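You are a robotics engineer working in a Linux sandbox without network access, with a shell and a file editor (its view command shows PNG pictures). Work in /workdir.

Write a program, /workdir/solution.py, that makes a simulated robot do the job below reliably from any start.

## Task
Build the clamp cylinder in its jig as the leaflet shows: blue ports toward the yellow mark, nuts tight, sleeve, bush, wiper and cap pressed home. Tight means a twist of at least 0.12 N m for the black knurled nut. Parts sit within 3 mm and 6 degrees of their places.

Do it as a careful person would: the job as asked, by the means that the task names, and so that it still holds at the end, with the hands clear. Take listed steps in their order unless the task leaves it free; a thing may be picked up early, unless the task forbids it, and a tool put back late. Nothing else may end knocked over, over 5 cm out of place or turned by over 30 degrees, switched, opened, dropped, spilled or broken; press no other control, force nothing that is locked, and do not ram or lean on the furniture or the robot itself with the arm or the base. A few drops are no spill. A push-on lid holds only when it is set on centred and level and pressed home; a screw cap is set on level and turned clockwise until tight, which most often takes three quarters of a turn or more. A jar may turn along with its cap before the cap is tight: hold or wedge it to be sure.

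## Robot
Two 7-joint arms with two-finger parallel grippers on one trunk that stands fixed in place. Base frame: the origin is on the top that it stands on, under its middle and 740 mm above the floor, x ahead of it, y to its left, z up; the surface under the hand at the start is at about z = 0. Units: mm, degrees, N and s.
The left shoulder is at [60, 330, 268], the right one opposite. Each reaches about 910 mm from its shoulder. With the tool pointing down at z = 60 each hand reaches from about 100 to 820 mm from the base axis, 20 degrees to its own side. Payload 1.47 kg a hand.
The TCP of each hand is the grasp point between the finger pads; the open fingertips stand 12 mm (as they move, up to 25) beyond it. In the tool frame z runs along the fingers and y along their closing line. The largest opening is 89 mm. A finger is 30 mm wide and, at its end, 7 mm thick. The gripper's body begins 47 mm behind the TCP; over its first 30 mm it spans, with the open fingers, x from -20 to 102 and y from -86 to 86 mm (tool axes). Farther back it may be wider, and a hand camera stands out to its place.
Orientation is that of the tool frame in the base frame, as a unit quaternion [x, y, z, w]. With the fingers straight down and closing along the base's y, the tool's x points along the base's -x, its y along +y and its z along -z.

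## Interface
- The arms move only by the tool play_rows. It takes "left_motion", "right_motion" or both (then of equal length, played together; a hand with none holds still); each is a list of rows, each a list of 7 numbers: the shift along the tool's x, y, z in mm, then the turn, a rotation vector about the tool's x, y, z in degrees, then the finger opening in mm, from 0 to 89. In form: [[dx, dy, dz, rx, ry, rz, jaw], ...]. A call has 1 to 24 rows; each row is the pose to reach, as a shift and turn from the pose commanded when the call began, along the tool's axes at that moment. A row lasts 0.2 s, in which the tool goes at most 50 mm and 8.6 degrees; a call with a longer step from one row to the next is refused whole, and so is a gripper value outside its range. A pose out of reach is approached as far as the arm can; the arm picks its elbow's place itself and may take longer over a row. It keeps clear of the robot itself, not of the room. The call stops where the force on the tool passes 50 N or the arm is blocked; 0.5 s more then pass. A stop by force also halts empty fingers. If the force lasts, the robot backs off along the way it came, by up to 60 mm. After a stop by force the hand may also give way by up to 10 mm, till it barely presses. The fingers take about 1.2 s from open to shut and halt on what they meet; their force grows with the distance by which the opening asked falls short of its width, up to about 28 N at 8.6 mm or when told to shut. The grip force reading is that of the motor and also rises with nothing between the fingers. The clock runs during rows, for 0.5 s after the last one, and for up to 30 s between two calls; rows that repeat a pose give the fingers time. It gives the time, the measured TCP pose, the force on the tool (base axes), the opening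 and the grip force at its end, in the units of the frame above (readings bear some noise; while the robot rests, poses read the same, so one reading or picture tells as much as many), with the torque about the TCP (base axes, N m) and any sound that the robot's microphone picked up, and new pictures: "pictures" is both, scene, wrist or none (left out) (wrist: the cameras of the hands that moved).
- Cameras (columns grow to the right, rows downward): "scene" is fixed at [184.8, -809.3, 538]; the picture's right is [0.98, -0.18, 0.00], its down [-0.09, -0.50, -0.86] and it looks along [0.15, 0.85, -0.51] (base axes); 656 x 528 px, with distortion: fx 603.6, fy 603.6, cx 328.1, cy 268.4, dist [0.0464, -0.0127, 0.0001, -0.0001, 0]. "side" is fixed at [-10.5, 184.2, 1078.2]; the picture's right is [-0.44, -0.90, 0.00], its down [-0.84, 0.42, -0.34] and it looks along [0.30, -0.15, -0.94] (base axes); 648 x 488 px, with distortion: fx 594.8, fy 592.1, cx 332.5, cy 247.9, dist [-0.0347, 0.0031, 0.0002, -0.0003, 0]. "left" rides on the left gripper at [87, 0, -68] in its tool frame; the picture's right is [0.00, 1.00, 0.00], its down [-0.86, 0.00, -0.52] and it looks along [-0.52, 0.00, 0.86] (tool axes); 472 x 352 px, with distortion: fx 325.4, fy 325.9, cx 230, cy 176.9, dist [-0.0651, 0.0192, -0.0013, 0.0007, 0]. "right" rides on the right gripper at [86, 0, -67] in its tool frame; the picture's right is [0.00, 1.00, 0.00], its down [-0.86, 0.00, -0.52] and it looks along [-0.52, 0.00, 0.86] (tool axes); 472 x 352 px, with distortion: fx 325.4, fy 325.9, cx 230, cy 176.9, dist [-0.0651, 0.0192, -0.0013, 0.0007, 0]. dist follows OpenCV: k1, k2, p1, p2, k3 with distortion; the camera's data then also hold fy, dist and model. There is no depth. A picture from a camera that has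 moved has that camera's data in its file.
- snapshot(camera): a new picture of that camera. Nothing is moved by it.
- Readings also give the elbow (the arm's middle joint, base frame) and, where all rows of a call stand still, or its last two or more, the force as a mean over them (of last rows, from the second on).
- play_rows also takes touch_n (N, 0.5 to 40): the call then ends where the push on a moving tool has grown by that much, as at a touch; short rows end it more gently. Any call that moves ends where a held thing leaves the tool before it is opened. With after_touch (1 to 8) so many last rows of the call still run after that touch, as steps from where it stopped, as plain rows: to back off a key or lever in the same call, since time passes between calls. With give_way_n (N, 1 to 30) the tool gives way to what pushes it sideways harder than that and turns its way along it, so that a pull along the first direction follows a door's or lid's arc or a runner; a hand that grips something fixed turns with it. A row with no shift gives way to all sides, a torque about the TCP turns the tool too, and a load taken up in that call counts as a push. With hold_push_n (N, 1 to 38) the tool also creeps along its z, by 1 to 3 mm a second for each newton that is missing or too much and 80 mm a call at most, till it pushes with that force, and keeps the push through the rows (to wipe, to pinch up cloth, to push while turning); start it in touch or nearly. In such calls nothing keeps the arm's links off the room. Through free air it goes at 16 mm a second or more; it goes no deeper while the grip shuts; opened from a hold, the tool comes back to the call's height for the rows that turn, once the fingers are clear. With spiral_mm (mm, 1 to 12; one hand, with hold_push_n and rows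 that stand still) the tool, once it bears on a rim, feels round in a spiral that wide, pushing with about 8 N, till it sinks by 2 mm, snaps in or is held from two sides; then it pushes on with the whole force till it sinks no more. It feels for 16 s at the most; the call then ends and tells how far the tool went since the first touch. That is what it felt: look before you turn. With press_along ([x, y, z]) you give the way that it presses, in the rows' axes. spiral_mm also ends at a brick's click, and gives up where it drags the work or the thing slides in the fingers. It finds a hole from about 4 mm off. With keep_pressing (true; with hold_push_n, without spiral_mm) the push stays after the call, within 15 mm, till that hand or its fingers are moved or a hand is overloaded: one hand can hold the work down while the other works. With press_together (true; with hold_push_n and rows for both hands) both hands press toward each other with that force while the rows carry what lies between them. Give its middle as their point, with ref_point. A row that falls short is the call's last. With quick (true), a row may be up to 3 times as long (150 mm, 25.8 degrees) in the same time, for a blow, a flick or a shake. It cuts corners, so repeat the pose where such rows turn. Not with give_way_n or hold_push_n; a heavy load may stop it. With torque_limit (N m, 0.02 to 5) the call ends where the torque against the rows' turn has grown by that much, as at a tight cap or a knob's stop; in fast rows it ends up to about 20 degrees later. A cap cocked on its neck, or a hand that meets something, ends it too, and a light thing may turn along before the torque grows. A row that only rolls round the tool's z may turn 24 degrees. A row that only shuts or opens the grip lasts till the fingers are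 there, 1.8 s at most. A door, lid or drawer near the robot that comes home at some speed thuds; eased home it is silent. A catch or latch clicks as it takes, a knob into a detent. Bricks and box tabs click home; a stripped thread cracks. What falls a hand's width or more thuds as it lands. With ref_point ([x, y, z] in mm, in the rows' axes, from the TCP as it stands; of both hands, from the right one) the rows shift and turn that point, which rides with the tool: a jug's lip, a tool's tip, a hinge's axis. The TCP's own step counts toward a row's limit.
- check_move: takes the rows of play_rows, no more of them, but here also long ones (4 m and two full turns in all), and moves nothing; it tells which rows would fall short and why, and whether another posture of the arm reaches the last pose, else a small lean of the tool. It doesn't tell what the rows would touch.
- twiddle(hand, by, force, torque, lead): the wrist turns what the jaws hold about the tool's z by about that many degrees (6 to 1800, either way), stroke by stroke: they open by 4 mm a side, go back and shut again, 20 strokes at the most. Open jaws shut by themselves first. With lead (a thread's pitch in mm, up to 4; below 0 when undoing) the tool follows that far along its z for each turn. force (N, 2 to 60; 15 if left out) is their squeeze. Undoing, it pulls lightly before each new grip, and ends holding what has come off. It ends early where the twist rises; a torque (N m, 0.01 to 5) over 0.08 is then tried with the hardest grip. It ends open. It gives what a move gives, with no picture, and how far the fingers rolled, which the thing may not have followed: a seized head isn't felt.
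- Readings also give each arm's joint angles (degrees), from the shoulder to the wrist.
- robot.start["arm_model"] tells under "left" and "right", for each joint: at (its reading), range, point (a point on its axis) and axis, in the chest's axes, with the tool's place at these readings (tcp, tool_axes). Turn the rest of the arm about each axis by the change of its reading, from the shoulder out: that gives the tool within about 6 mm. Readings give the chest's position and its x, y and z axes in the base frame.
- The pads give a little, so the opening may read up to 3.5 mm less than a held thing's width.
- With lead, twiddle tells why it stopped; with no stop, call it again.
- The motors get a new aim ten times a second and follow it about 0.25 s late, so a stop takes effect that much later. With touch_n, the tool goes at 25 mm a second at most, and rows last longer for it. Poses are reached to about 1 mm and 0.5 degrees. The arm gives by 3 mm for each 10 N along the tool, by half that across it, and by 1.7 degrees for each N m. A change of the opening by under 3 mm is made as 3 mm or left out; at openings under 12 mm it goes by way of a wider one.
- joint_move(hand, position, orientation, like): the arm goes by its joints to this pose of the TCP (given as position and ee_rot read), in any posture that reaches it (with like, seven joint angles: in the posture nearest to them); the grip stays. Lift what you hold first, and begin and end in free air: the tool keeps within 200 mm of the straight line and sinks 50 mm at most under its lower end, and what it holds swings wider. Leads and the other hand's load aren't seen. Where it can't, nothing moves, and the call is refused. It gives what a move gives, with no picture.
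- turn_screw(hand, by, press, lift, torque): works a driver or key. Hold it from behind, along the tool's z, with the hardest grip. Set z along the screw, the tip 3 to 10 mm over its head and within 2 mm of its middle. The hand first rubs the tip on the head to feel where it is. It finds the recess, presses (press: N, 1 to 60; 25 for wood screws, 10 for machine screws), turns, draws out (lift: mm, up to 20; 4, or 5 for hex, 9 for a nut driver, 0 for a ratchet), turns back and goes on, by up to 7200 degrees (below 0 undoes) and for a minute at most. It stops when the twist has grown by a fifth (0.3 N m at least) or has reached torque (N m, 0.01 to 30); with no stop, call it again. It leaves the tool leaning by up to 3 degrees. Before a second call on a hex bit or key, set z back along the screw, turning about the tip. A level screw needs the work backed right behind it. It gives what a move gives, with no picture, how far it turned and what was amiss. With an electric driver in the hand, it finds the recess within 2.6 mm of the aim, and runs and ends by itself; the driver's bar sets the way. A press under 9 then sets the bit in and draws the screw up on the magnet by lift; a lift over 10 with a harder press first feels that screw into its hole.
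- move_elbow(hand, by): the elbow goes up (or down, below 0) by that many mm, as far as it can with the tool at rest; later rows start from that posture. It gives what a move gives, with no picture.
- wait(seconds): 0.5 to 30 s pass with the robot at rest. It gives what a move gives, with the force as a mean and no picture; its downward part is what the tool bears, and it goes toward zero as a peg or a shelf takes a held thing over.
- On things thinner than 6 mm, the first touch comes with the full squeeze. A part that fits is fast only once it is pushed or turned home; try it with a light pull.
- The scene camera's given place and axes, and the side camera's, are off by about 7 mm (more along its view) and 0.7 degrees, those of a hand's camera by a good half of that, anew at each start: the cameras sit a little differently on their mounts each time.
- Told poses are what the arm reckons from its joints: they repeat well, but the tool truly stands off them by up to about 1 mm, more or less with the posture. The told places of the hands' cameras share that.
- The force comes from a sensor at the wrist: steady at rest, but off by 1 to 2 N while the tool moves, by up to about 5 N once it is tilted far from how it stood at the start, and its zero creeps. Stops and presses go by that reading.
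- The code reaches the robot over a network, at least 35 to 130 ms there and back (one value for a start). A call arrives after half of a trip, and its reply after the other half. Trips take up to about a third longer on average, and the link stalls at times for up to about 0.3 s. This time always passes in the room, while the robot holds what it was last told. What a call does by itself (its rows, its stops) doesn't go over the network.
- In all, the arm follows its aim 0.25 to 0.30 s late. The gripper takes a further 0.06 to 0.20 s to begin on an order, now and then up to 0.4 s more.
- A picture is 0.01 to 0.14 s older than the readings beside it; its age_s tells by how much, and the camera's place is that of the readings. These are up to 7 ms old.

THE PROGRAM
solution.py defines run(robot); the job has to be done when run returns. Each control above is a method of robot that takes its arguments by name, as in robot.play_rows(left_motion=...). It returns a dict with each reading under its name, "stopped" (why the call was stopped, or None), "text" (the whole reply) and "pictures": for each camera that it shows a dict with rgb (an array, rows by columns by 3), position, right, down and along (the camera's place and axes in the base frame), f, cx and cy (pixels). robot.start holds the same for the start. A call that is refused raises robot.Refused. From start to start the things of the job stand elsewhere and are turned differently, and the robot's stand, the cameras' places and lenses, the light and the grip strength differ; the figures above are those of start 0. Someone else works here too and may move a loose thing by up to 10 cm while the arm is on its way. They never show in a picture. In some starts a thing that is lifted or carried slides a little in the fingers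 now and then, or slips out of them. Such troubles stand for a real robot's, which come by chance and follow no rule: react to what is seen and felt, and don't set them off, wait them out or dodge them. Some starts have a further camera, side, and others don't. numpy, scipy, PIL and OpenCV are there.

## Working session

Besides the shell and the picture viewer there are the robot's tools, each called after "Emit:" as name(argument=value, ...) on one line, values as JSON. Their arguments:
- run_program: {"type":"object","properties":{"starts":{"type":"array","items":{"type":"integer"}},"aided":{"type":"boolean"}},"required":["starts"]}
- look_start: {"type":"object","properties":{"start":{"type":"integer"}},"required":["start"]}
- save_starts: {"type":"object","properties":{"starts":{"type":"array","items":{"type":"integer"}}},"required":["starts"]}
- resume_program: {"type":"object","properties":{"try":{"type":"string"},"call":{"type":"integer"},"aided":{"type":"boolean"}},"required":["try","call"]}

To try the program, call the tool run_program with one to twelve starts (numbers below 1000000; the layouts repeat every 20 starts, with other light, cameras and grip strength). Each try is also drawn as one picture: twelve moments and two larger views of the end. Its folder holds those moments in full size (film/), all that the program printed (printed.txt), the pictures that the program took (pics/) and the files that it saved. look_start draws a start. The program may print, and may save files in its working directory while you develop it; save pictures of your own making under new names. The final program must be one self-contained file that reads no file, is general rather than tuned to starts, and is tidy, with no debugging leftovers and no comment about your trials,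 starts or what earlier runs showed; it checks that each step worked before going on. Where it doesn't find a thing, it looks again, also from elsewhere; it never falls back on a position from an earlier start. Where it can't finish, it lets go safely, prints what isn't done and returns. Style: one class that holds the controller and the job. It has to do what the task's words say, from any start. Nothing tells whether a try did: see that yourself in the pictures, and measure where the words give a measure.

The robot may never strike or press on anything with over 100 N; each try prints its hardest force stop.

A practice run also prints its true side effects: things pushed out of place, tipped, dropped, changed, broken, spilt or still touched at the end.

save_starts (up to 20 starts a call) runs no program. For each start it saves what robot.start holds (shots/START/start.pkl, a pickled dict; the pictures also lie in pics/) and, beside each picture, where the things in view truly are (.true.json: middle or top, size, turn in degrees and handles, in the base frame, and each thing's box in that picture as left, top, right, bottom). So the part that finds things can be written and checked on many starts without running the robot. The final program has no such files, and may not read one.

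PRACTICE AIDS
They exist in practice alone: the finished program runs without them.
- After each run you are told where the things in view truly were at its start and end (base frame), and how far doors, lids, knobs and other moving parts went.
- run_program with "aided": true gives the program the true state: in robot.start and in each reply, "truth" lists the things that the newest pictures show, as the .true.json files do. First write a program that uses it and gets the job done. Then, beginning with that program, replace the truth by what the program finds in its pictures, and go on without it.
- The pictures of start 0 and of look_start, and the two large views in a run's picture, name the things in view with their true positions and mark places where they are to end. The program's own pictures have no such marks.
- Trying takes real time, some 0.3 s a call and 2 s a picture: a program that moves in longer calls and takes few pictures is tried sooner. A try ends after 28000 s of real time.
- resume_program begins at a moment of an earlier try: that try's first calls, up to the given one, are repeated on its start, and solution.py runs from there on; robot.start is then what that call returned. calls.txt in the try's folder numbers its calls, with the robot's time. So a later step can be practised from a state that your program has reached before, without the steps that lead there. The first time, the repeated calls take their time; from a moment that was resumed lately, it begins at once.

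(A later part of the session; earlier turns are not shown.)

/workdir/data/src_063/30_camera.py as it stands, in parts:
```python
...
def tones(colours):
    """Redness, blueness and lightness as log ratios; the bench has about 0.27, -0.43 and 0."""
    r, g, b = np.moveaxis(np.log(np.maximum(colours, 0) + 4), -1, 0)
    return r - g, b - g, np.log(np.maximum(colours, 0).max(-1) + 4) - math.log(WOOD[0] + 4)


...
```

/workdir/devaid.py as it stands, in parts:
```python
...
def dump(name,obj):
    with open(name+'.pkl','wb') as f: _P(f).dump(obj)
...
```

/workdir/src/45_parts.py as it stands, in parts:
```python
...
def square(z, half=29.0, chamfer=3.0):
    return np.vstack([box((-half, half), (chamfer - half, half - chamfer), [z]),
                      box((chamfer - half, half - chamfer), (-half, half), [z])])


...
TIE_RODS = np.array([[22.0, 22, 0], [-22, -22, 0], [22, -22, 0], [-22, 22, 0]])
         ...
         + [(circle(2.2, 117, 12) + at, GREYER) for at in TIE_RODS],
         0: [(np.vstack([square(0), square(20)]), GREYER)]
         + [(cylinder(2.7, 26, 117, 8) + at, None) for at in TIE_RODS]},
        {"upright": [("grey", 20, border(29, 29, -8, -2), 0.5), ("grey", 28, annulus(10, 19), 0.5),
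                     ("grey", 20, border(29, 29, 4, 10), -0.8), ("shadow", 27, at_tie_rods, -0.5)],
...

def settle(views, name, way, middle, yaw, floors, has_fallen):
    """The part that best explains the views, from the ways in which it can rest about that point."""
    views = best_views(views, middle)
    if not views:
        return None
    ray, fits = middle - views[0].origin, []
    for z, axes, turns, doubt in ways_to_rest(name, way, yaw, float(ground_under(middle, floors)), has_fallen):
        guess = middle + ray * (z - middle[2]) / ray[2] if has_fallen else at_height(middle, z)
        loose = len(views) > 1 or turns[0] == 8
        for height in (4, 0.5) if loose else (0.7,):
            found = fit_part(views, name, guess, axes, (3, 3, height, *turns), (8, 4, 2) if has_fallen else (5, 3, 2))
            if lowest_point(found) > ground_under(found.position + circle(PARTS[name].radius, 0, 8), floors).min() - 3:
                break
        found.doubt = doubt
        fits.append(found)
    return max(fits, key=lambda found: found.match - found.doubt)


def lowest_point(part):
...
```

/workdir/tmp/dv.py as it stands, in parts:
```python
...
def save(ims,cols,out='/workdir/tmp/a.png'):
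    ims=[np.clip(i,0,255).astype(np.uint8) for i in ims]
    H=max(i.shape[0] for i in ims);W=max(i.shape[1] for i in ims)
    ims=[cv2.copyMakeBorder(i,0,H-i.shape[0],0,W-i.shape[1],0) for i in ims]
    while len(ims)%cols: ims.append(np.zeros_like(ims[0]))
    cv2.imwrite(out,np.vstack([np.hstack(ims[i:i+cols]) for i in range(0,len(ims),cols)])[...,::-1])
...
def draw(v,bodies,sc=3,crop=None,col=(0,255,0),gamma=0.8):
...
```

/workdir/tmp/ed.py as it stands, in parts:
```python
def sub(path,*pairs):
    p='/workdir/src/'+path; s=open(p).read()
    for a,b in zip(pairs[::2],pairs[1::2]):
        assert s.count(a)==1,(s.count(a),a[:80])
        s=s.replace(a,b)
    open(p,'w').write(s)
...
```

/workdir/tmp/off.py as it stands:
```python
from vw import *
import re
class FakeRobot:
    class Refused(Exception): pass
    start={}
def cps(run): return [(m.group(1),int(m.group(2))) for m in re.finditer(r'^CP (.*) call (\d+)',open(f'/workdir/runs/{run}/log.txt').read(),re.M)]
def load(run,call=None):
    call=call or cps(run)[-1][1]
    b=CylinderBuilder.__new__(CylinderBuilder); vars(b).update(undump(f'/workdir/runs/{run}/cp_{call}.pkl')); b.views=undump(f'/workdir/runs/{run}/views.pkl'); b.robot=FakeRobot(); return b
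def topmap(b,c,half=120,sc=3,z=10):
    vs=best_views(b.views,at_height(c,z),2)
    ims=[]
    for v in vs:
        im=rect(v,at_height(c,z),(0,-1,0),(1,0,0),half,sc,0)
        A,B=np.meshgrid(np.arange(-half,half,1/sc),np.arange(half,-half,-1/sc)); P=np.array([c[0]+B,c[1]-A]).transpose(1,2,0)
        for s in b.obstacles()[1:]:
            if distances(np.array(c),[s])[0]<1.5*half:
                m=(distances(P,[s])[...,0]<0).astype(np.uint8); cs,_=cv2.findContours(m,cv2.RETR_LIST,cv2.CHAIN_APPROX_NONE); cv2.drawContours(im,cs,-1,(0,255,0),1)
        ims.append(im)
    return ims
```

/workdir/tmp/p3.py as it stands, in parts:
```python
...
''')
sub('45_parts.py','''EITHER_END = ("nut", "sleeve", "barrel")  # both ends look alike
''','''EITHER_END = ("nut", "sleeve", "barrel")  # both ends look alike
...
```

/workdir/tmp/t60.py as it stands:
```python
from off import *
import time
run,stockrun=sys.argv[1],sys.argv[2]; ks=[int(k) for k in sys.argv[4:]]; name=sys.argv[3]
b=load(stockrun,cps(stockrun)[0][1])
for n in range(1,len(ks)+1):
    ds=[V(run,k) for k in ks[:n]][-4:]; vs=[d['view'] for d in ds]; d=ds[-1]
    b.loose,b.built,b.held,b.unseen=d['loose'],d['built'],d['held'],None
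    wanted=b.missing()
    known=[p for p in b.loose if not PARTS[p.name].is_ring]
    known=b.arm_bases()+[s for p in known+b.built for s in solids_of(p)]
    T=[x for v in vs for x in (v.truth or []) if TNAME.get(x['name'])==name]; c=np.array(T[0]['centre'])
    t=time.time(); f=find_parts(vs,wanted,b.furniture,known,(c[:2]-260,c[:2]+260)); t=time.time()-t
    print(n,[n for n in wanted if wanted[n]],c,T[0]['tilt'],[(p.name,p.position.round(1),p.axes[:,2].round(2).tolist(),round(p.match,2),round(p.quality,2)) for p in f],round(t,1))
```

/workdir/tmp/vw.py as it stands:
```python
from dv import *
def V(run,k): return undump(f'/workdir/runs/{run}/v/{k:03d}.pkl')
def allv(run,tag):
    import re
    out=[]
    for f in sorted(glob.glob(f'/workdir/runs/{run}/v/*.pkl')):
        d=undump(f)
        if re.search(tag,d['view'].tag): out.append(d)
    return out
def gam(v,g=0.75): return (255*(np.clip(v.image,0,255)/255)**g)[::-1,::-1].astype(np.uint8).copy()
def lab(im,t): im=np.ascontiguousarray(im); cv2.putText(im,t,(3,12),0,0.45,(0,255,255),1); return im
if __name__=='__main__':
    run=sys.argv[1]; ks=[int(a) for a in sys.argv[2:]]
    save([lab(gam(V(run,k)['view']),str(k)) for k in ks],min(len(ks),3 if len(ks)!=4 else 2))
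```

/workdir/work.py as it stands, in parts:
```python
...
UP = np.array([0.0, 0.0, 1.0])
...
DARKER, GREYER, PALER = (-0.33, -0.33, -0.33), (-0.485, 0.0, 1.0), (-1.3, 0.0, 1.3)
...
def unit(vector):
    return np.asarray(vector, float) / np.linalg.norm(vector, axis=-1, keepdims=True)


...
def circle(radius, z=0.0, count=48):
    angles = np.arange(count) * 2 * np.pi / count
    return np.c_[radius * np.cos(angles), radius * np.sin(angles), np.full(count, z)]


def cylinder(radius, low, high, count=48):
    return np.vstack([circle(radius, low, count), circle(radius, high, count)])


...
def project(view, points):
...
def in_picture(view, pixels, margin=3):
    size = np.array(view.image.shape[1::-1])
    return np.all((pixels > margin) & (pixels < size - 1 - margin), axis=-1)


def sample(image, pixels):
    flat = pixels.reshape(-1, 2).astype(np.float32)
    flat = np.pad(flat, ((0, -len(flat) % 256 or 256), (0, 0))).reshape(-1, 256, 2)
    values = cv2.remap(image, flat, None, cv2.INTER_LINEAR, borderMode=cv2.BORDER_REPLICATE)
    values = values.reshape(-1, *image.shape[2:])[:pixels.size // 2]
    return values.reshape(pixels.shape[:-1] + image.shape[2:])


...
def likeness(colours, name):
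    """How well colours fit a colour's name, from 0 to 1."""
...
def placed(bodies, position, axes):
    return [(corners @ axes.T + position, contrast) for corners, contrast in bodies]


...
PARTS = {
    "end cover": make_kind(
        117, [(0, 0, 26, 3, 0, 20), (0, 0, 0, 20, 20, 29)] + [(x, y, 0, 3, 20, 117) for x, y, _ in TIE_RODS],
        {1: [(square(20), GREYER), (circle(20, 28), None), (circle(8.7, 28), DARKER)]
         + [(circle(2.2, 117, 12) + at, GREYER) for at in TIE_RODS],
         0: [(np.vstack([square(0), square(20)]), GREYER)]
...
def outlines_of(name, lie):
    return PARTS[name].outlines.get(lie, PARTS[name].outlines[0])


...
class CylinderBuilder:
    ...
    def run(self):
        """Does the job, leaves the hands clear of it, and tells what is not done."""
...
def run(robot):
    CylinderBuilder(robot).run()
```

```bash
cd /workdir/tmp; python3 - <<'E'
from ed import *
sub('45_parts.py','''         0: [(np.vstack([square(0), square(20)]), GREYER)]
         + [(cylinder(2.7, 26, 117, 8) + at, None) for at in TIE_RODS]},
''','''         0: [(np.vstack([square(0), square(20)]), contrast) for contrast in (GREYER, PALER)]
         + [(cylinder(2.7, 26, 117, 8) + at, contrast) for at in TIE_RODS for contrast in (PALER, None)]},
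''')
E
cd ..; python3 build.py; python3 tmp/lint.py; for x in "32 white" "35 gasket"; do set -- $x; echo "== $x"; tmp/lg.sh 063_start$1 | awk -v n=$2 '$0 ~ "^install\\("n {c++; f=(n!="gasket"||c==2); print; next} /^install\(/{f=0} f' | grep -v "^look \|^station\|add_parts\|^orient\|^search\|choose_grasp\|^move_aside\|look_closer" | cut -c1-150 | head -75; done
```

```text
2315 lines
undefined set()
self.? set()
unused set() set()
long []
== 32 white
install(white ring) t560
pick(white ring@[193.7 61.5 22. ] , grasp(right yaw225 lean0 aside0 d2.0 o51 c0.7)) t560
measure True white ring@[199.4 66.6 35.4] z[0.44, -0.78, 0.44] m0.01 n73 err [99. 99. 99.]
pick -> False
pick(white ring@[199.4 66.6 35.4] z[0.44, -0.78, 0.44], grasp(left yaw120 lean0 aside-6 d5.5 o51 c0.6)) t566
measure True white ring@[201.6 61.3 37.4] z[0.43, -0.89, -0.13] m0.14 n71 err [99. 99. 99.]
pick -> False
pick(white ring@[201.6 61.3 37.4] z[0.43, -0.89, -0.13], grasp(left yaw116 lean-40 aside-6 d3.5 o51 c2.3)) t606
measure True white ring@[199.4 59.8 37.3] z[0.42, -0.89, -0.18] m0.51 n52 err [99. 99. 99.]
measure True white ring@[199.4 59.8 37.3] z[0.42, -0.89, -0.18] m0.14 n115 err [99. 99. 99.]
feel->True to [207.2 43.5 49.4] t 649.4 [207.8 43.6 49.2] e [ 0.6 0.1 -0.2] F [-0.2, 0.5, -0.3] w 50.8 
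pick -> False
pick(white ring@[199.4 59.8 37.3] z[0.42, -0.89, -0.18], grasp(right yaw115 lean-30 aside-13 d3.8 o51 c3.7)) t653
measure False white ring@[199.4 59.8 37.3] z[0.42, -0.89, -0.18] m0.20 n54 err [99. 99. 99.]
lose_sight_of(white ring@[199.4 59.8 37.3] z[0.42, -0.89, -0.18]) t691
look_for(white ring@[199.4 59.8 37.3] z[0.42, -0.89, -0.18]) t691
measure True white ring@[ 412.4 -275.1 9.7] z[0.04, -0.34, 0.94] m0.80 n60 err [ 0.4 0.9 -0.3]
pick -> False cpu13.1
free_up(white ring@[ 412.4 -275.1 9.7] z[0.04, -0.34, 0.94]) t725
free_up -> False
is_still_there(white ring@[ 412.4 -275.1 9.7] z[0.04, -0.34, 0.94]) t725
measure True white ring@[ 411.7 -275.3 8.3] z[0.08, -0.35, 0.93] m0.90 n64 err [-0.3 0.7 -1.7]
is_still_there -> True
drag(white ring@[ 411.7 -275.3 8.3] z[0.08, -0.35, 0.93]) t731
feel->True to [ 410.6 -284.4 34.5] t 747.6 [ 410.7 -284.3 34.2] e [ 0.1 0.1 -0.3] F [0.6, 0.3, -0.2] w 0.0 
lose_sight_of(white ring@[ 475.8 -282.6 8.3] z[0.08, -0.35, 0.93]) t752
look_for(white ring@[ 475.8 -282.6 8.3] z[0.08, -0.35, 0.93]) t752
measure True white ring@[ 446.9 -279.6 8.4] z[0.06, -0.3, 0.95] m0.77 n59 err [ 0.9 0.4 -0.6]
pick(white ring@[ 446.9 -279.6 8.4] z[0.06, -0.3, 0.95], grasp(right yaw101 lean0 aside-6 d5.5 o51 c0.9)) t765
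measure True white ring@[ 446.2 -279.5 7.1] z[-0.02, -0.25, 0.97] m0.76 n70 err [ 0.2 0.5 -1.9]
measure True white ring@[ 446.5 -280. 9. ] z[-0.07, -0.26, 0.96] m0.82 n86 err [ 0.5 -0. 0. ]
feel->False to [ 445. -285.9 27.8] t 777.4 [ 445.7 -286. 32.2] e [ 0.2 -0.1 1. ] F [0.0, 0.0, 2.1] w 51.2 
pick -> False cpu1.2
pick(white ring@[ 446.5 -280. 9. ] z[-0.07, -0.26, 0.96], grasp(right yaw-84 lean30 aside-6 d2.9 o51 c3.0)) t777
measure True white ring@[ 446.3 -280. 8.9] z[-0.08, -0.29, 0.95] m0.79 n67 err [ 0.3 0. -0.1]
measure True white ring@[ 446.3 -279.7 8.8] z[-0.02, -0.28, 0.96] m0.85 n88 err [ 0.3 0.3 -0.2]
feel->True to [ 447.8 -285. 30.4] t 793.3 [ 448.4 -285.2 30.2] e [ 0.6 -0.2 -0.2] F [0.2, 0.5, -0.4] w 50.8 
pick -> True cpu1.2
put_aside() t797
INJECTED LOST 801.0 white ring [ 372.6 -123.2 240.6]
look_for(white ring@[ 371.1 -117.7 219.3] z[-0.02, -0.27, 0.96]) t801
measure True white ring@[ 422.6 -225.3 32.8] z[0.54, -0.36, 0.76] m0.30 n45 err [-0.4 0.7 -1.2]
pick(white ring@[ 422.6 -225.3 32.8] z[0.54, -0.36, 0.76], grasp(right yaw147 lean-15 aside-10 d3.5 o51 c3.7)) t973
measure True white ring@[ 422.5 -225.3 32.2] z[0.48, -0.41, 0.78] m0.87 n81 err [-0.5 0.7 -1.8]
measure True white ring@[ 423.5 -226.2 33.6] z[0.49, -0.47, 0.74] m0.89 n101 err [ 0.5 -0.2 -0.4]
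feel->True to [ 434.3 -236.6 51.1] t 987.6 [ 434.3 -236.5 51.6] e [0. 0.1 0.5] F [0.2, 0.2, -0.6] w 50.4 
pick -> True cpu1.5
put_aside() t991
feel->True to [539.1 24.5 29.8] t 997.6 [539.2 24.6 30. ] e [0.1 0.1 0.2] F [0.5, -0.2, 0.1] w 38.4 
pick(white ring@[540.2 25.1 3. ] , grasp(right yaw218 lean0 aside0 d1.0 o51 c0.8)) t1000
measure True white ring@[541.5 25.9 2.4] m0.91 n73 err [ 0.5 -0.1 -0.6]
measure True white ring@[541.3 25.5 2.8] m0.88 n89 err [ 0.3 -0.5 -0.2]
feel->False to [541.3 25.5 20.6] t 1013.3 [541.4 25.4 22.1] e [ 0.2 -0.2 1. ] F [0.0, 1.3, 2.0] w 51.2 
pick -> True
insert(white ring) t1018
SLIDE white ring w 38.7 38.7 [0. 0. 0.] [0. 0. 0.]
feel->True to [ 399.5 -200.7 110.1] t 1028.7 [ 399.9 -200.8 110.2] e [ 0.4 -0.1 0.1] F [0.4, 0.1, -0.4] w 38.7 
insert -> white ring@[ 400.1 -199.8 53. ] 
sits(white ring, white ring@[ 400.1 -199.8 53. ] ) t1032
SIGHT white ring v 119 m0.77 t1 [-0. -0.8 -0.5] true [-1.1 -0.2 0. ] 0 -> (False, 1)
sits -> True
== 35 gasket
install(gasket) t86
install(gasket) t677
pick(gasket@[405.5 318.1 33.6] z[0.39, 0.92, -0.03], grasp(left yaw247 lean-30 aside-6 d3.5 o64 c2.0)) t677
measure False gasket@[405.5 318.1 33.6] z[0.39, 0.92, -0.03] m0.03 n75 err [99. 99. 99.]
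lose_sight_of(gasket@[405.5 318.1 33.6] z[0.39, 0.92, -0.03]) t711
look_for(gasket@[405.5 318.1 33.6] z[0.39, 0.92, -0.03]) t711
measure True gasket@[437.3 432.8 47.3] z[0.35, 0.94, 0.0] m0.10 n68 err [99. 99. 99.]
pick -> False cpu4.4
pick(gasket@[437.3 432.8 47.3] z[0.35, 0.94, 0.0], grasp(left yaw69 lean50 aside6 d3.5 o64 c3.0)) t720
measure True gasket@[438.1 434. 49.4] z[0.39, 0.92, 0.05] m0.38 n67 err [99. 99. 99.]
measure True gasket@[436.7 434.5 45.3] z[0.39, 0.92, 0.04] m0.31 n88 err [99. 99. 99.]
feel->True to [444.6 453.4 54.6] t 762.3 [445.2 453.5 55.1] e [0.6 0.1 0.5] F [0.4, 0.4, -0.5] w 63.7 
pick -> False cpu1.2
pick(gasket@[436.7 434.5 45.3] z[0.39, 0.92, 0.04], grasp(left yaw247 lean-30 aside-6 d7.5 o64 c2.2)) t766
measure False gasket@[436.7 434.5 45.3] z[0.39, 0.92, 0.04] m0.19 n74 err [99. 99. 99.]
lose_sight_of(gasket@[436.7 434.5 45.3] z[0.39, 0.92, 0.04]) t802
look_for(gasket@[436.7 434.5 45.3] z[0.39, 0.92, 0.04]) t802
measure True gasket@[350.6 129.6 22.9] z[-0.43, 0.09, 0.9] m0.34 n68 err [-0.4 -0.4 -0.1]
pick -> False cpu13.0
pick(gasket@[350.6 129.6 22.9] z[-0.43, 0.09, 0.9], grasp(right yaw348 lean-30 aside0 d3.5 o64 c3.7)) t828
measure True gasket@[350.4 130.7 23.7] z[-0.43, 0.1, 0.9] m0.86 n88 err [-0.6 0.7 0.7]
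measure True gasket@[349.6 130.6 23.4] z[-0.4, 0.1, 0.91] m0.71 n138 err [-1.4 0.6 0.4]
feel->True to [339.2 133.3 42.2] t 848.5 [339.4 133.6 42.1] e [ 0.2 0.3 -0.1] F [0.3, 1.4, 1.4] w 63.7 
pick -> True
insert(gasket) t852
INJECTED LOST 855.3 gasket [339.1 133.7 155.3]
look_for(gasket@[349.7 131. 136.2] z[-0.4, 0.1, 0.91]) t855
measure True gasket@[390.8 347.3 42.7] z[0.29, 0.7, 0.65] m0.16 n69 err [99. 99. 99.]
pick(gasket@[390.8 347.3 42.7] z[0.29, 0.7, 0.65], grasp(left yaw67 lean50 aside0 d7.5 o64 c2.1)) t870
measure False gasket@[390.8 347.3 42.7] z[0.29, 0.7, 0.65] m0.10 n87 err [99. 99. 99.]
lose_sight_of(gasket@[390.8 347.3 42.7] z[0.29, 0.7, 0.65]) t887
look_for(gasket@[390.8 347.3 42.7] z[0.29, 0.7, 0.65]) t887
measure True gasket@[431.1 429.8 47.1] z[0.37, 0.9, 0.24] m0.24 n61 err [99. 99. 99.]
pick -> False cpu3.5
pick(gasket@[431.1 429.8 47.1] z[0.37, 0.9, 0.24], grasp(left yaw248 lean-40 aside-6 d7.5 o64 c1.8)) t895
measure True gasket@[432.6 431.1 47.2] z[0.38, 0.89, 0.24] m0.61 n67 err [99. 99. 99.]
measure True gasket@[432.6 431.1 47.2] z[0.38, 0.89, 0.24] m0.10 n151 err [99. 99. 99.]
feel->True to [438.9 445.7 56.8] t 938.4 [439. 445.3 55.8] e [ 0.1 -0.4 -1. ] F [0.2, 0.3, -0.1] w 64.0 
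pick -> False cpu1.3
pick(gasket@[432.6 431.1 47.2] z[0.38, 0.89, 0.24], grasp(left yaw67 lean50 aside6 d3.5 o64 c3.7)) t942
measure True gasket@[431.9 432.2 41.5] z[0.38, 0.9, 0.19] m0.18 n72 err [99. 99. 99.]
measure True gasket@[432.3 432. 41.7] z[0.37, 0.91, 0.19] m0.16 n93 err [99. 99. 99.]
feel->True to [440.1 450.9 51. ] t 985.9 [440.1 450.6 50.9] e [ 0. -0.3 -0.1] F [0.4, 0.5, 0.0] w 64.0 
pick -> False cpu1.6
pick(gasket@[432.3 432. 41.7] z[0.37, 0.91, 0.19], grasp(left yaw248 lean-15 aside-6 d7.5 o64 c2.4)) t991
measure True gasket@[434.4 437.6 49.4] z[0.38, 0.92, -0.04] m0.11 n96 err [99. 99. 99.]
pick -> False cpu1.1
pick(gasket@[434.4 437.6 49.4] z[0.38, 0.92, -0.04], grasp(left yaw247 lean-30 aside-6 d7.5 o64 c2.9)) t1028
measure False gasket@[434.4 437.6 49.4] z[0.38, 0.92, -0.04] m0.16 n74 err [99. 99. 99.]
lose_sight_of(gasket@[434.4 437.6 49.4] z[0.38, 0.92, -0.04]) t1062
look_for(gasket@[434.4 437.6 49.4] z[0.38, 0.92, -0.04]) t1062
measure False gasket@[444.5 462.8 37.5] z[-0.28, -0.67, 0.69] m0.12 n72 err [99. 99. 99.]
measure False gasket@[359.9 493. 38.4] z[-0.32, -0.77, 0.55] m0.06 n74 err [99. 99. 99.]
measure True gasket@[258.9 56. 2.7] m0.92 n86 err [-0.1 0. 0.7]
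pick -> False cpu34.0
pick(gasket@[258.9 56. 2.7] , grasp(left yaw120 lean0 aside0 d0.7 o64 c0.9)) t1143
measure True gasket@[259. 55.9 2.7] m0.94 n101 err [-0. -0.1 0.7]
measure True gasket@[259.1 55.9 2.8] m0.96 n127 err [ 0.1 -0.1 0.8]
feel->False to [259.1 55.9 18.4] t 1155.5 [259.1 56.1 20.5] e [-0. 0.2 1. ] F [-0.3, 1.1, 2.8] w 64.0 
pick -> True cpu1.8
insert(gasket) t1160
SLIDE gasket w 27.7 28.1 [0. 0. 0.] [0. 0. 0.]
LOST 1166.9 play_rows stopped in row 5 (left hand): the held thing left the tool; the commanded pose is now the measured one gasket [399.7 99.7 165.7]
sits(gasket, gasket@[399.6 99.8 92. ] ) t1167
SIGHT gasket v 119 m0.74 t1 [-0.1 -3.5 -0. ] true [ 0.4 -3.8 0. ] 0 -> (False, 1)
sits -> True
```

```bash
cd /workdir/tmp; grep -n -B2 "measure True gasket@\[43[1-8]\|measure True gasket@\[390.8\|measure True gasket@\[405" ../runs/063_start35/log.txt | grep "look [0-9]" | head -8; grep -n -B2 "measure True white ring@\[\(19\|20\)" ../runs/063_start32/log.txt | grep "look [0-9]" | head; cat > t74.py <<'E'
from off import *
def go(run,pat,name,n):
    txt=open(f'/workdir/runs/{run}/log.txt').read(); out=[]
    for m in re.finditer(r'look (\d+) \w+ .*\n(?:.*look_closer ->.*\n)? +measure True '+name+r'@\[([^]]*)\] z\[([^]]*)\]',txt):
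        p=np.array(m.group(2).split(),float); z=unit(np.array(m.group(3).split(','),float))
        if not pat(p): continue
        v=V(run,int(m.group(1)))['view']; ax=Rotation.align_vectors(z,UP)[0].as_matrix()
        im=draw(v,placed(outlines_of(name,0),p,ax),1,None)
        out.append(lab(im,f'{run[-2:]}:{v.k}'))
    return out[:n]
save(go('063_start35',lambda p:p[1]>300 and p[2]>32,'gasket',6)+go('063_start32',lambda p:p[0]<210 and p[1]>40,'white ring',3),3)
E
python3 t74.py
```

```text
56-            look 23 left end cov[0.4, 0.2, 69.0]t0
68-      look 24 left end cov[0.4, 0.2, 69.0]t0
70-      look 25 left end cov[0.4, 0.2, 69.0]t0
445-                    look 77 left barrel[0.4, 0.2, 62.0]t180
459-        look 78 left barrel[0.4, 0.2, 62.0]t180
461-        look 79 left barrel[0.4, 0.2, 62.0]t180
519-            look 91 left barrel[0.4, 0.2, 62.0]t180
536-                  look 94 left barrel[0.4, 0.2, 62.0]t180
305-      look 62 right blue se[-1.1, -1.2, 47.0]t180
317-        look 63 left blue se[-1.1, -1.2, 47.0]t180
330-          look 64 left blue se[-1.1, -1.2, 47.0]t180
332-        look 65 left blue se[-1.1, -1.2, 47.0]t180
```

View /workdir/tmp/a.png

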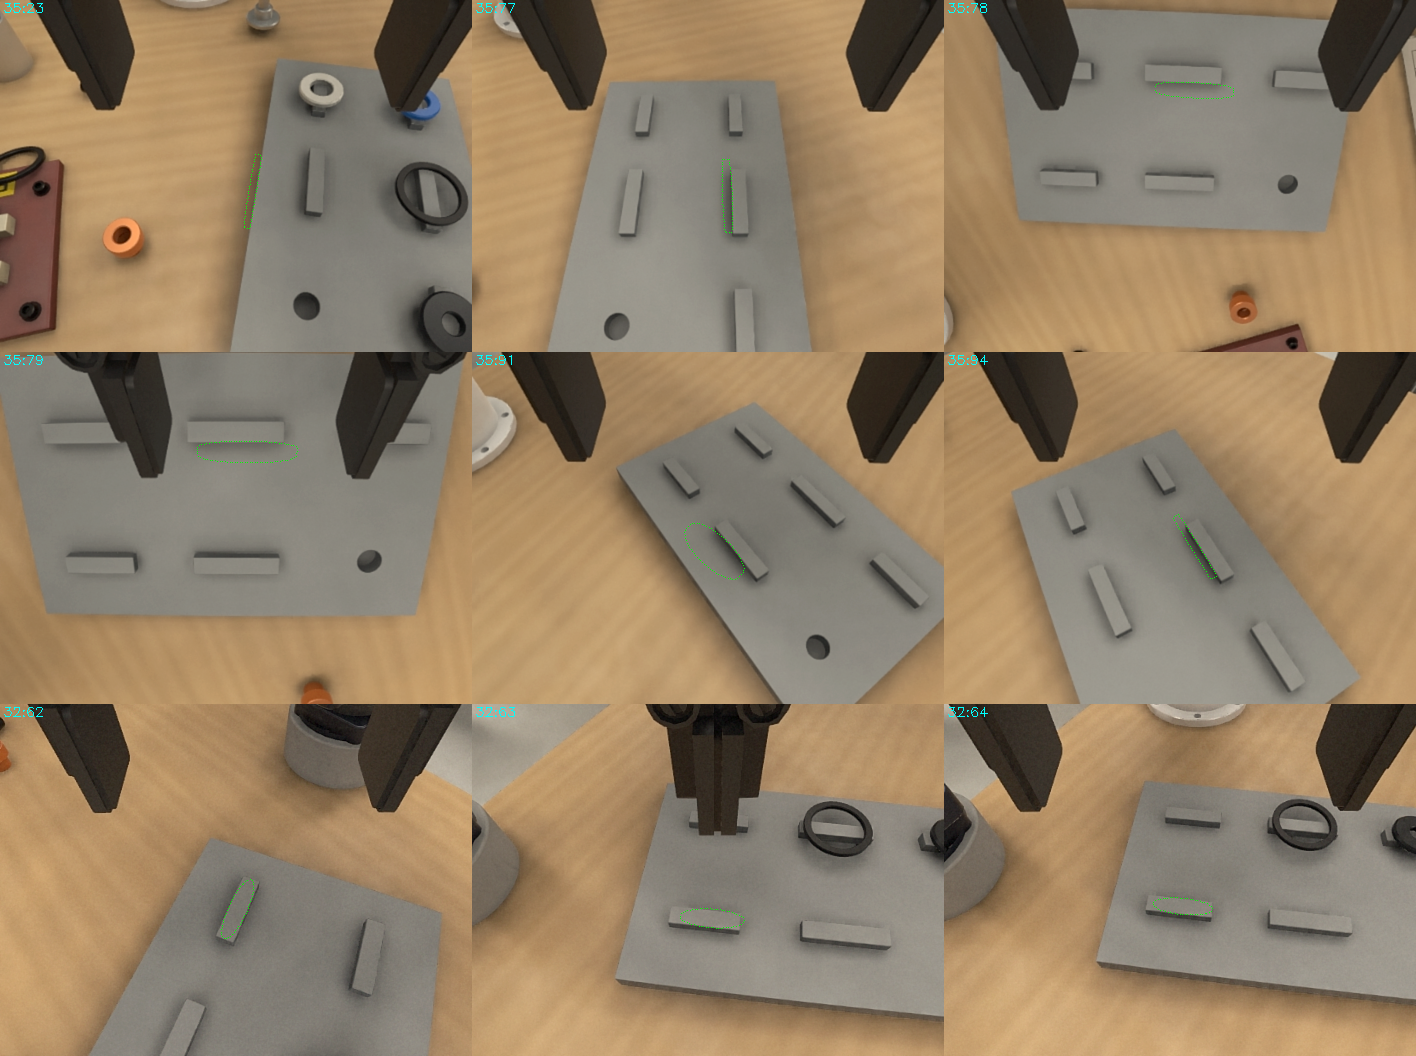

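```bash
cd /workdir/tmp; grep -n "def likeness" -A32 ../src/*.py | cut -d- -f3- | cut -c1-140; cat > t75.py <<'E'
from off import *
import pickle
BORE={'blue seal':10.5,'white ring':10.5,'gasket':20.5,'piston plate':6.5,'wiper':6}
COL={'blue seal':'blue','white ring':'white','gasket':'dark','piston plate':'dark','wiper':'green'}
rows=[]
for run in sorted(glob.glob('/workdir/runs/063_start*'))+sorted(glob.glob('/workdir/runs/062_start8[0-4]')):
    r=run.split('/')[-1]; txt=open(run+'/log.txt').read()
    for m in re.finditer(r'look (\d+) \w+ .*\n(?:.*look_closer ->.*\n)? +measure True (blue seal|white ring|gasket|piston plate|wiper)@\[([^]]*)\] z\[([^]]*)\] m([\d.]+) n\d+ err \[([^]]*)\]',txt):
        name=m.group(2); p=np.array(m.group(3).split(),float); z=unit(np.array(m.group(4).split(','),float)); e=np.linalg.norm(np.array(m.group(6).split(),float))
        v=V(r,int(m.group(1)))['view']; ax=Rotation.align_vectors(z,UP)[0].as_matrix()
        px=project(v,p+circle((PARTS[name].radius+BORE[name])/2,0,24)@ax.T); ok=in_picture(v,px)&(sample(v.blocked,px)==0)
        if ok.sum()<6: continue
        rows.append((name,e,abs(z[2]),likeness(sample(v.image,px[ok]),COL[name]).mean(),r[-2:],v.k,float(m.group(5))))
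pickle.dump(rows,open('/workdir/data/ringcol.pkl','wb'))
for name in COL:
    t=np.array([x[3] for x in rows if x[0]==name and x[1]<4]); print(name,len(t),'true',np.percentile(t,[0,2,10,50]).round(2),'lowest',[(x[4],x[5],round(x[2],2)) for x in sorted((x for x in rows if x[0]==name and x[1]<4),key=lambda x:x[3])[:3]],'\n   false',[(round(float(x[3]),2),round(x[2],1),x[4],x[5]) for x in rows if x[0]==name and x[1]>12])
E
time python3 t75.py
```

```text
../src/30_camera.py:72:def likeness(colours, name):
    """How well colours fit a colour's name, from 0 to 1."""
    red, blue, light = tones(colours)
    neutral = ramp(blue - red, -0.48, -0.28) * ramp(blue - red, 0.3, 0.12) * ramp(red, -0.2, -0.1)
    return {
        "wood": lambda: ramp(blue - red, -0.35, -0.48) * ramp(red, 0.45, 0.36) * ramp(blue, -0.62, -0.5),
        "grey": lambda: neutral * ramp(light, -1.05, -0.8),
        "white": lambda: neutral * ramp(light, -0.25, 0),
        "dark": lambda: ramp(light, -0.7, -1.05) * ramp(np.abs(red) + np.abs(blue), 0.55, 0.35),
        "shadow": lambda: ramp(light, -0.45, -0.9),
        "blue": lambda: ramp(blue, 0.05, 0.25) * ramp(red, 0.1, -0.1),
        "green": lambda: ramp(red, -0.1, -0.3) * ramp(blue, 0, -0.2),
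        "brass": lambda: ramp(blue, -0.5, -0.7) * ramp(red, 0.48, 0.36),
        "bronze": lambda: ramp(red, 0.33, 0.48) * ramp(blue, -0.22, -0.36),
        "red": lambda: ramp(red, 0.6, 0.85) * ramp(blue, -0.4, -0.28),
        "yellow": lambda: ramp(blue, -0.7, -0.9) * ramp(np.abs(red - 0.22), 0.33, 0.23) * (light > -0.9),
        "maroon": lambda: ramp(np.abs(red - 0.62), 0.42, 0.32) * (blue > -0.25) * (np.abs(light + 0.75) < 0.65),
        "cream": lambda: ramp(red, 0.3, 0.2) * ramp(light, -0.6, -0.4),
    }[name]().astype(np.float32)


def blobs(mask, least):
    """The pixels of each connected patch of a mask."""
    count, labels, stats, _ = cv2.connectedComponentsWithStats(mask.astype(np.uint8))
    found = []
    for k in range(1, count):
        left, top, width, height, area = stats[k]
        if area >= least:
            rows, columns = np.nonzero(labels[top:top + height, left:left + width] == k)
            found.append(np.c_[columns + left, rows + top].astype(float))
    return found


blue seal 70 true [0.71 0.72 1.   1.  ] lowest [('32', 57, np.float64(1.0)), ('32', 59, np.float64(1.0)), ('32', 58, np.float64(1.0))] 
   false [(0.0, np.float64(0.9), '39', 56)]
white ring 71 true [0.   0.01 0.09 0.97] lowest [('20', 67, np.float64(1.0)), ('32', 76, np.float64(0.93)), ('32', 114, np.float64(0.76))] 
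   false [(0.0, np.float64(0.4), '32', 62), (0.0, np.float64(0.1), '32', 63), (0.0, np.float64(0.2), '32', 64), (0.84, np.float64(0.2), '32', 65)]
gasket 114 true [0.54 0.94 1.   1.  ] lowest [('35', 87, np.float64(0.9)), ('30', 78, np.float64(0.96)), ('30', 77, np.float64(0.94))] 
   false [(0.33, np.float64(0.5), '21', 76), (0.0, np.float64(0.5), '21', 77), (0.0, np.float64(0.0), '35', 23), (0.18, np.float64(0.0), '35', 77), (0.0, np.float64(0.0), '35', 78), (0.0, np.float64(0.0), '35', 79), (0.27, np.float64(0.7), '35', 91), (0.68, np.float64(0.2), '35', 94), (0.67, np.float64(0.2), '35', 95), (0.0, np.float64(0.2), '35', 96), (0.0, np.float64(0.2), '35', 97), (0.0, np.float64(0.2), '35', 98), (0.0, np.float64(0.0), '35', 99), (0.25, np.float64(0.6), '38', 25), (0.0, np.float64(0.6), '38', 90), (0.49, np.float64(0.3), '38', 103), (0.0, np.float64(0.3), '38', 104), (0.0, np.float64(0.0), '38', 116), (0.01, np.float64(0.2), '38', 119), (0.0, np.float64(0.2), '38', 120), (0.0, np.float64(0.2), '38', 121), (0.34, np.float64(0.3), '38', 132), (0.34, np.float64(0.4), '38', 135), (0.47, np.float64(0.5), '38', 181), (0.0, np.float64(0.0), '38', 186), (0.0, np.float64(0.1), '38', 187), (0.0, np.float64(0.0), '38', 199), (0.09, np.float64(0.5), '39', 33)]
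piston plate 53 true [0.72 0.77 0.99 1.  ] lowest [('30', 53, np.float64(1.0)), ('82', 36, np.float64(1.0)), ('22', 67, np.float64(1.0))] 
   false []
wiper 64 true [0.69 0.81 1.   1.  ] lowest [('32', 166, np.float64(1.0)), ('32', 164, np.float64(1.0)), ('38', 234, np.float64(1.0))] 
   false []
real	0m2.661s
user	0m2.731s
sys	0m0.104s
```

```bash
cd /workdir/tmp; cat > t76.py <<'E'
from off import *
rows=[]
for run in sorted(glob.glob('/workdir/runs/063_start*'))+sorted(glob.glob('/workdir/runs/062_start8[0-4]')):
    r=run.split('/')[-1]; txt=open(run+'/log.txt').read()
    for m in re.finditer(r'look (\d+) \w+ .*\n(?:.*look_closer ->.*\n)? +measure True (white ring)@\[([^]]*)\] z\[([^]]*)\] m([\d.]+) n\d+ err \[([^]]*)\]',txt):
        name=m.group(2); p=np.array(m.group(3).split(),float); z=unit(np.array(m.group(4).split(','),float)); e=np.linalg.norm(np.array(m.group(6).split(),float))
        v=V(r,int(m.group(1)))['view']; ax=Rotation.align_vectors(z,UP)[0].as_matrix()
        px=project(v,p+circle(15,0,24)@ax.T); ok=in_picture(v,px)&(sample(v.blocked,px)==0)
        po=project(v,p+circle(34,0,24)); oo=in_picture(v,po)&(sample(v.blocked,po)==0)
        if ok.sum()<6: continue
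        a=np.median(tones(sample(v.image,px[ok]))[2]); o=np.median(tones(sample(v.image,po[oo]))[2])
        rows.append((e>12,round(float(a),2),round(float(a-o),2),round(p[2]),r[-2:],v.k))
for x in sorted(rows,key=lambda x:x[1])[:18]: print(x)
print(sorted(x[2] for x in rows if not x[0])[:12],[x for x in rows if x[0]])
E
python3 t76.py; grep -n "def tones" -A8 ../src/30_camera.py
```

```text
(np.True_, -0.47, -0.05, 35, '32', 62)
(np.False_, -0.38, 0.34, 8, '32', 76)
(np.False_, -0.37, 0.38, 29, '20', 67)
(np.True_, -0.33, -0.0, 37, '32', 64)
(np.False_, -0.32, 0.55, 34, '32', 116)
(np.True_, -0.3, -0.02, 37, '32', 63)
(np.False_, -0.28, 0.62, 32, '32', 115)
(np.False_, -0.27, 0.39, 28, '20', 63)
(np.False_, -0.26, 0.48, 10, '32', 75)
(np.False_, -0.26, 0.06, 8, '32', 78)
(np.False_, -0.26, 0.62, 33, '32', 114)
(np.False_, -0.25, 0.41, 30, '20', 59)
(np.False_, -0.25, 0.06, 7, '32', 79)
(np.False_, -0.23, 0.02, 9, '32', 80)
(np.False_, -0.2, 0.08, 4, '20', 69)
(np.False_, -0.18, 0.52, 29, '20', 66)
(np.False_, -0.15, 0.16, 9, '32', 81)
(np.False_, -0.12, 0.53, 28, '20', 61)
[0.02, 0.06, 0.06, 0.08, 0.11, 0.11, 0.13, 0.13, 0.16, 0.17, 0.17, 0.17] [(np.True_, -0.47, -0.05, 35, '32', 62), (np.True_, -0.3, -0.02, 37, '32', 63), (np.True_, -0.33, -0.0, 37, '32', 64), (np.True_, 0.33, -0.01, 37, '32', 65)]
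52:def tones(colours):
53-    """Redness, blueness and lightness as log ratios; the bench has about 0.27, -0.43 and 0."""
54-    r, g, b = np.moveaxis(np.log(np.maximum(colours, 0) + 4), -1, 0)
55-    return r - g, b - g, np.log(np.maximum(colours, 0).max(-1) + 4) - math.log(WOOD[0] + 4)
56-
57-
58-def bench_colour(view):
59-    """The bench's colour as this camera sees it, or None where it hardly shows."""
60-    grid = box(np.arange(50, 750, 10), np.arange(-700, 700, 10), [0])
```

```bash
cd /workdir/tmp; python3 - <<'E'
from ed import *
sub('45_parts.py','''        found.doubt = doubt
        fits.append(found)
''','''        found.doubt = doubt
        if PARTS[name].is_ring and abs(found.axes[2, 2]) < 0.75:  # seen edge on, any line would fit
            found.match *= all(shows_its_colour(view, found) for view in views)
        fits.append(found)
''','''def settle(views, name''','''def shows_its_colour(view, ring):
    kind = PARTS[ring.name]
    pixels = project(view, ring.position + circle(kind.radius - 3, 0, 24) @ ring.axes.T)
    pixels = pixels[in_picture(view, pixels) & (sample(view.blocked, pixels) == 0)]
    return len(pixels) < 6 or likeness(sample(view.image, pixels), kind.patterns["upright"][0][0]).mean() > 0.55


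def settle(views, name''')
E
cd ..; python3 build.py; python3 tmp/lint.py; cd tmp; cat t52.py | head -40; python3 t60.py 059_start63 059_start63 wiper $(grep -A30 "LOST.*wiper" ../runs/059_start63/log.txt | grep -o "look [0-9]*" | head -3 | cut -d' ' -f2 | tr '\n' ' ')
```

```text
2324 lines
undefined set()
self.? set()
unused set() set()
long []
from off import *
import time
def searches(run):
    out=[]
    for m in re.finditer(r'add_parts\(\[(view[\dview,]+)\], \[([^\]]*)\], \[([^\]]*)\]',open(f'/workdir/runs/{run}/log.txt').read()):
        out.append(([int(x) for x in re.findall(r'\d+',m.group(1))],np.array(m.group(2).split(),float),np.array(m.group(3).split(),float)))
    return out
mode=sys.argv[1]
for run in sys.argv[2:]:
    S=searches(run)
    if not S: continue
    b=load(run,cps(run)[0][1]); stock=[(p.name,solids_of(p)) for p in b.loose]
    if mode=='ph': S=S[::2][:4]
    for ks,lo,hi in S:
        ds=[V(run,k) for k in ks]; vs=[d['view'] for d in ds]; d=ds[-1]
        b.loose,b.built,b.held,b.unseen=d['loose'],d['built'],d['held'],None
        miss=b.missing()
        W=[miss] if mode=='true' else [{n:int(n==name) for n in PARTS} for name in PARTS if not miss[name]]
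        for wanted in W:
            if not any(wanted.values()): continue
            known=[p for p in b.loose if wanted['nut'] or wanted[p.name] or not PARTS[p.name].is_ring]
            known=b.arm_bases()+[s for p in known+b.built for s in solids_of(p)]
            E=copies(b.views); hide_solids(E,[s for n,ss in stock if wanted[n] for s in ss],6)
            res=[]
            for e in ((),E):
                t=time.time(); f=find_parts(vs,wanted,b.furniture,known,(lo,hi),e); t=time.time()-t
                txt=[]
                for p in f:
                    T=[x for v in vs for x in (v.truth or []) if TNAME.get(x['name'])==p.name]; err=min([np.linalg.norm(p.position-x['centre']) for x in T]+[99])
                    txt.append(f'{p.name}{p.position.round().tolist()} m{p.match:.2f} q{p.quality:.2f} err{err:.0f}')
                res.append(' '.join(txt) or '-')
            if mode=='true' or res!=['-','-']: print(run,ks[-1],[n for n in wanted if wanted[n]] if mode=='true' else '',' || '.join(res),f'{t:.1f}s',flush=True)
1 [] [437. 229.  12.] 90 [] 0.0
2 [] [437. 229.  12.] 90 [] 0.0
3 [] [437. 229.  12.] 90 [] 0.1
```

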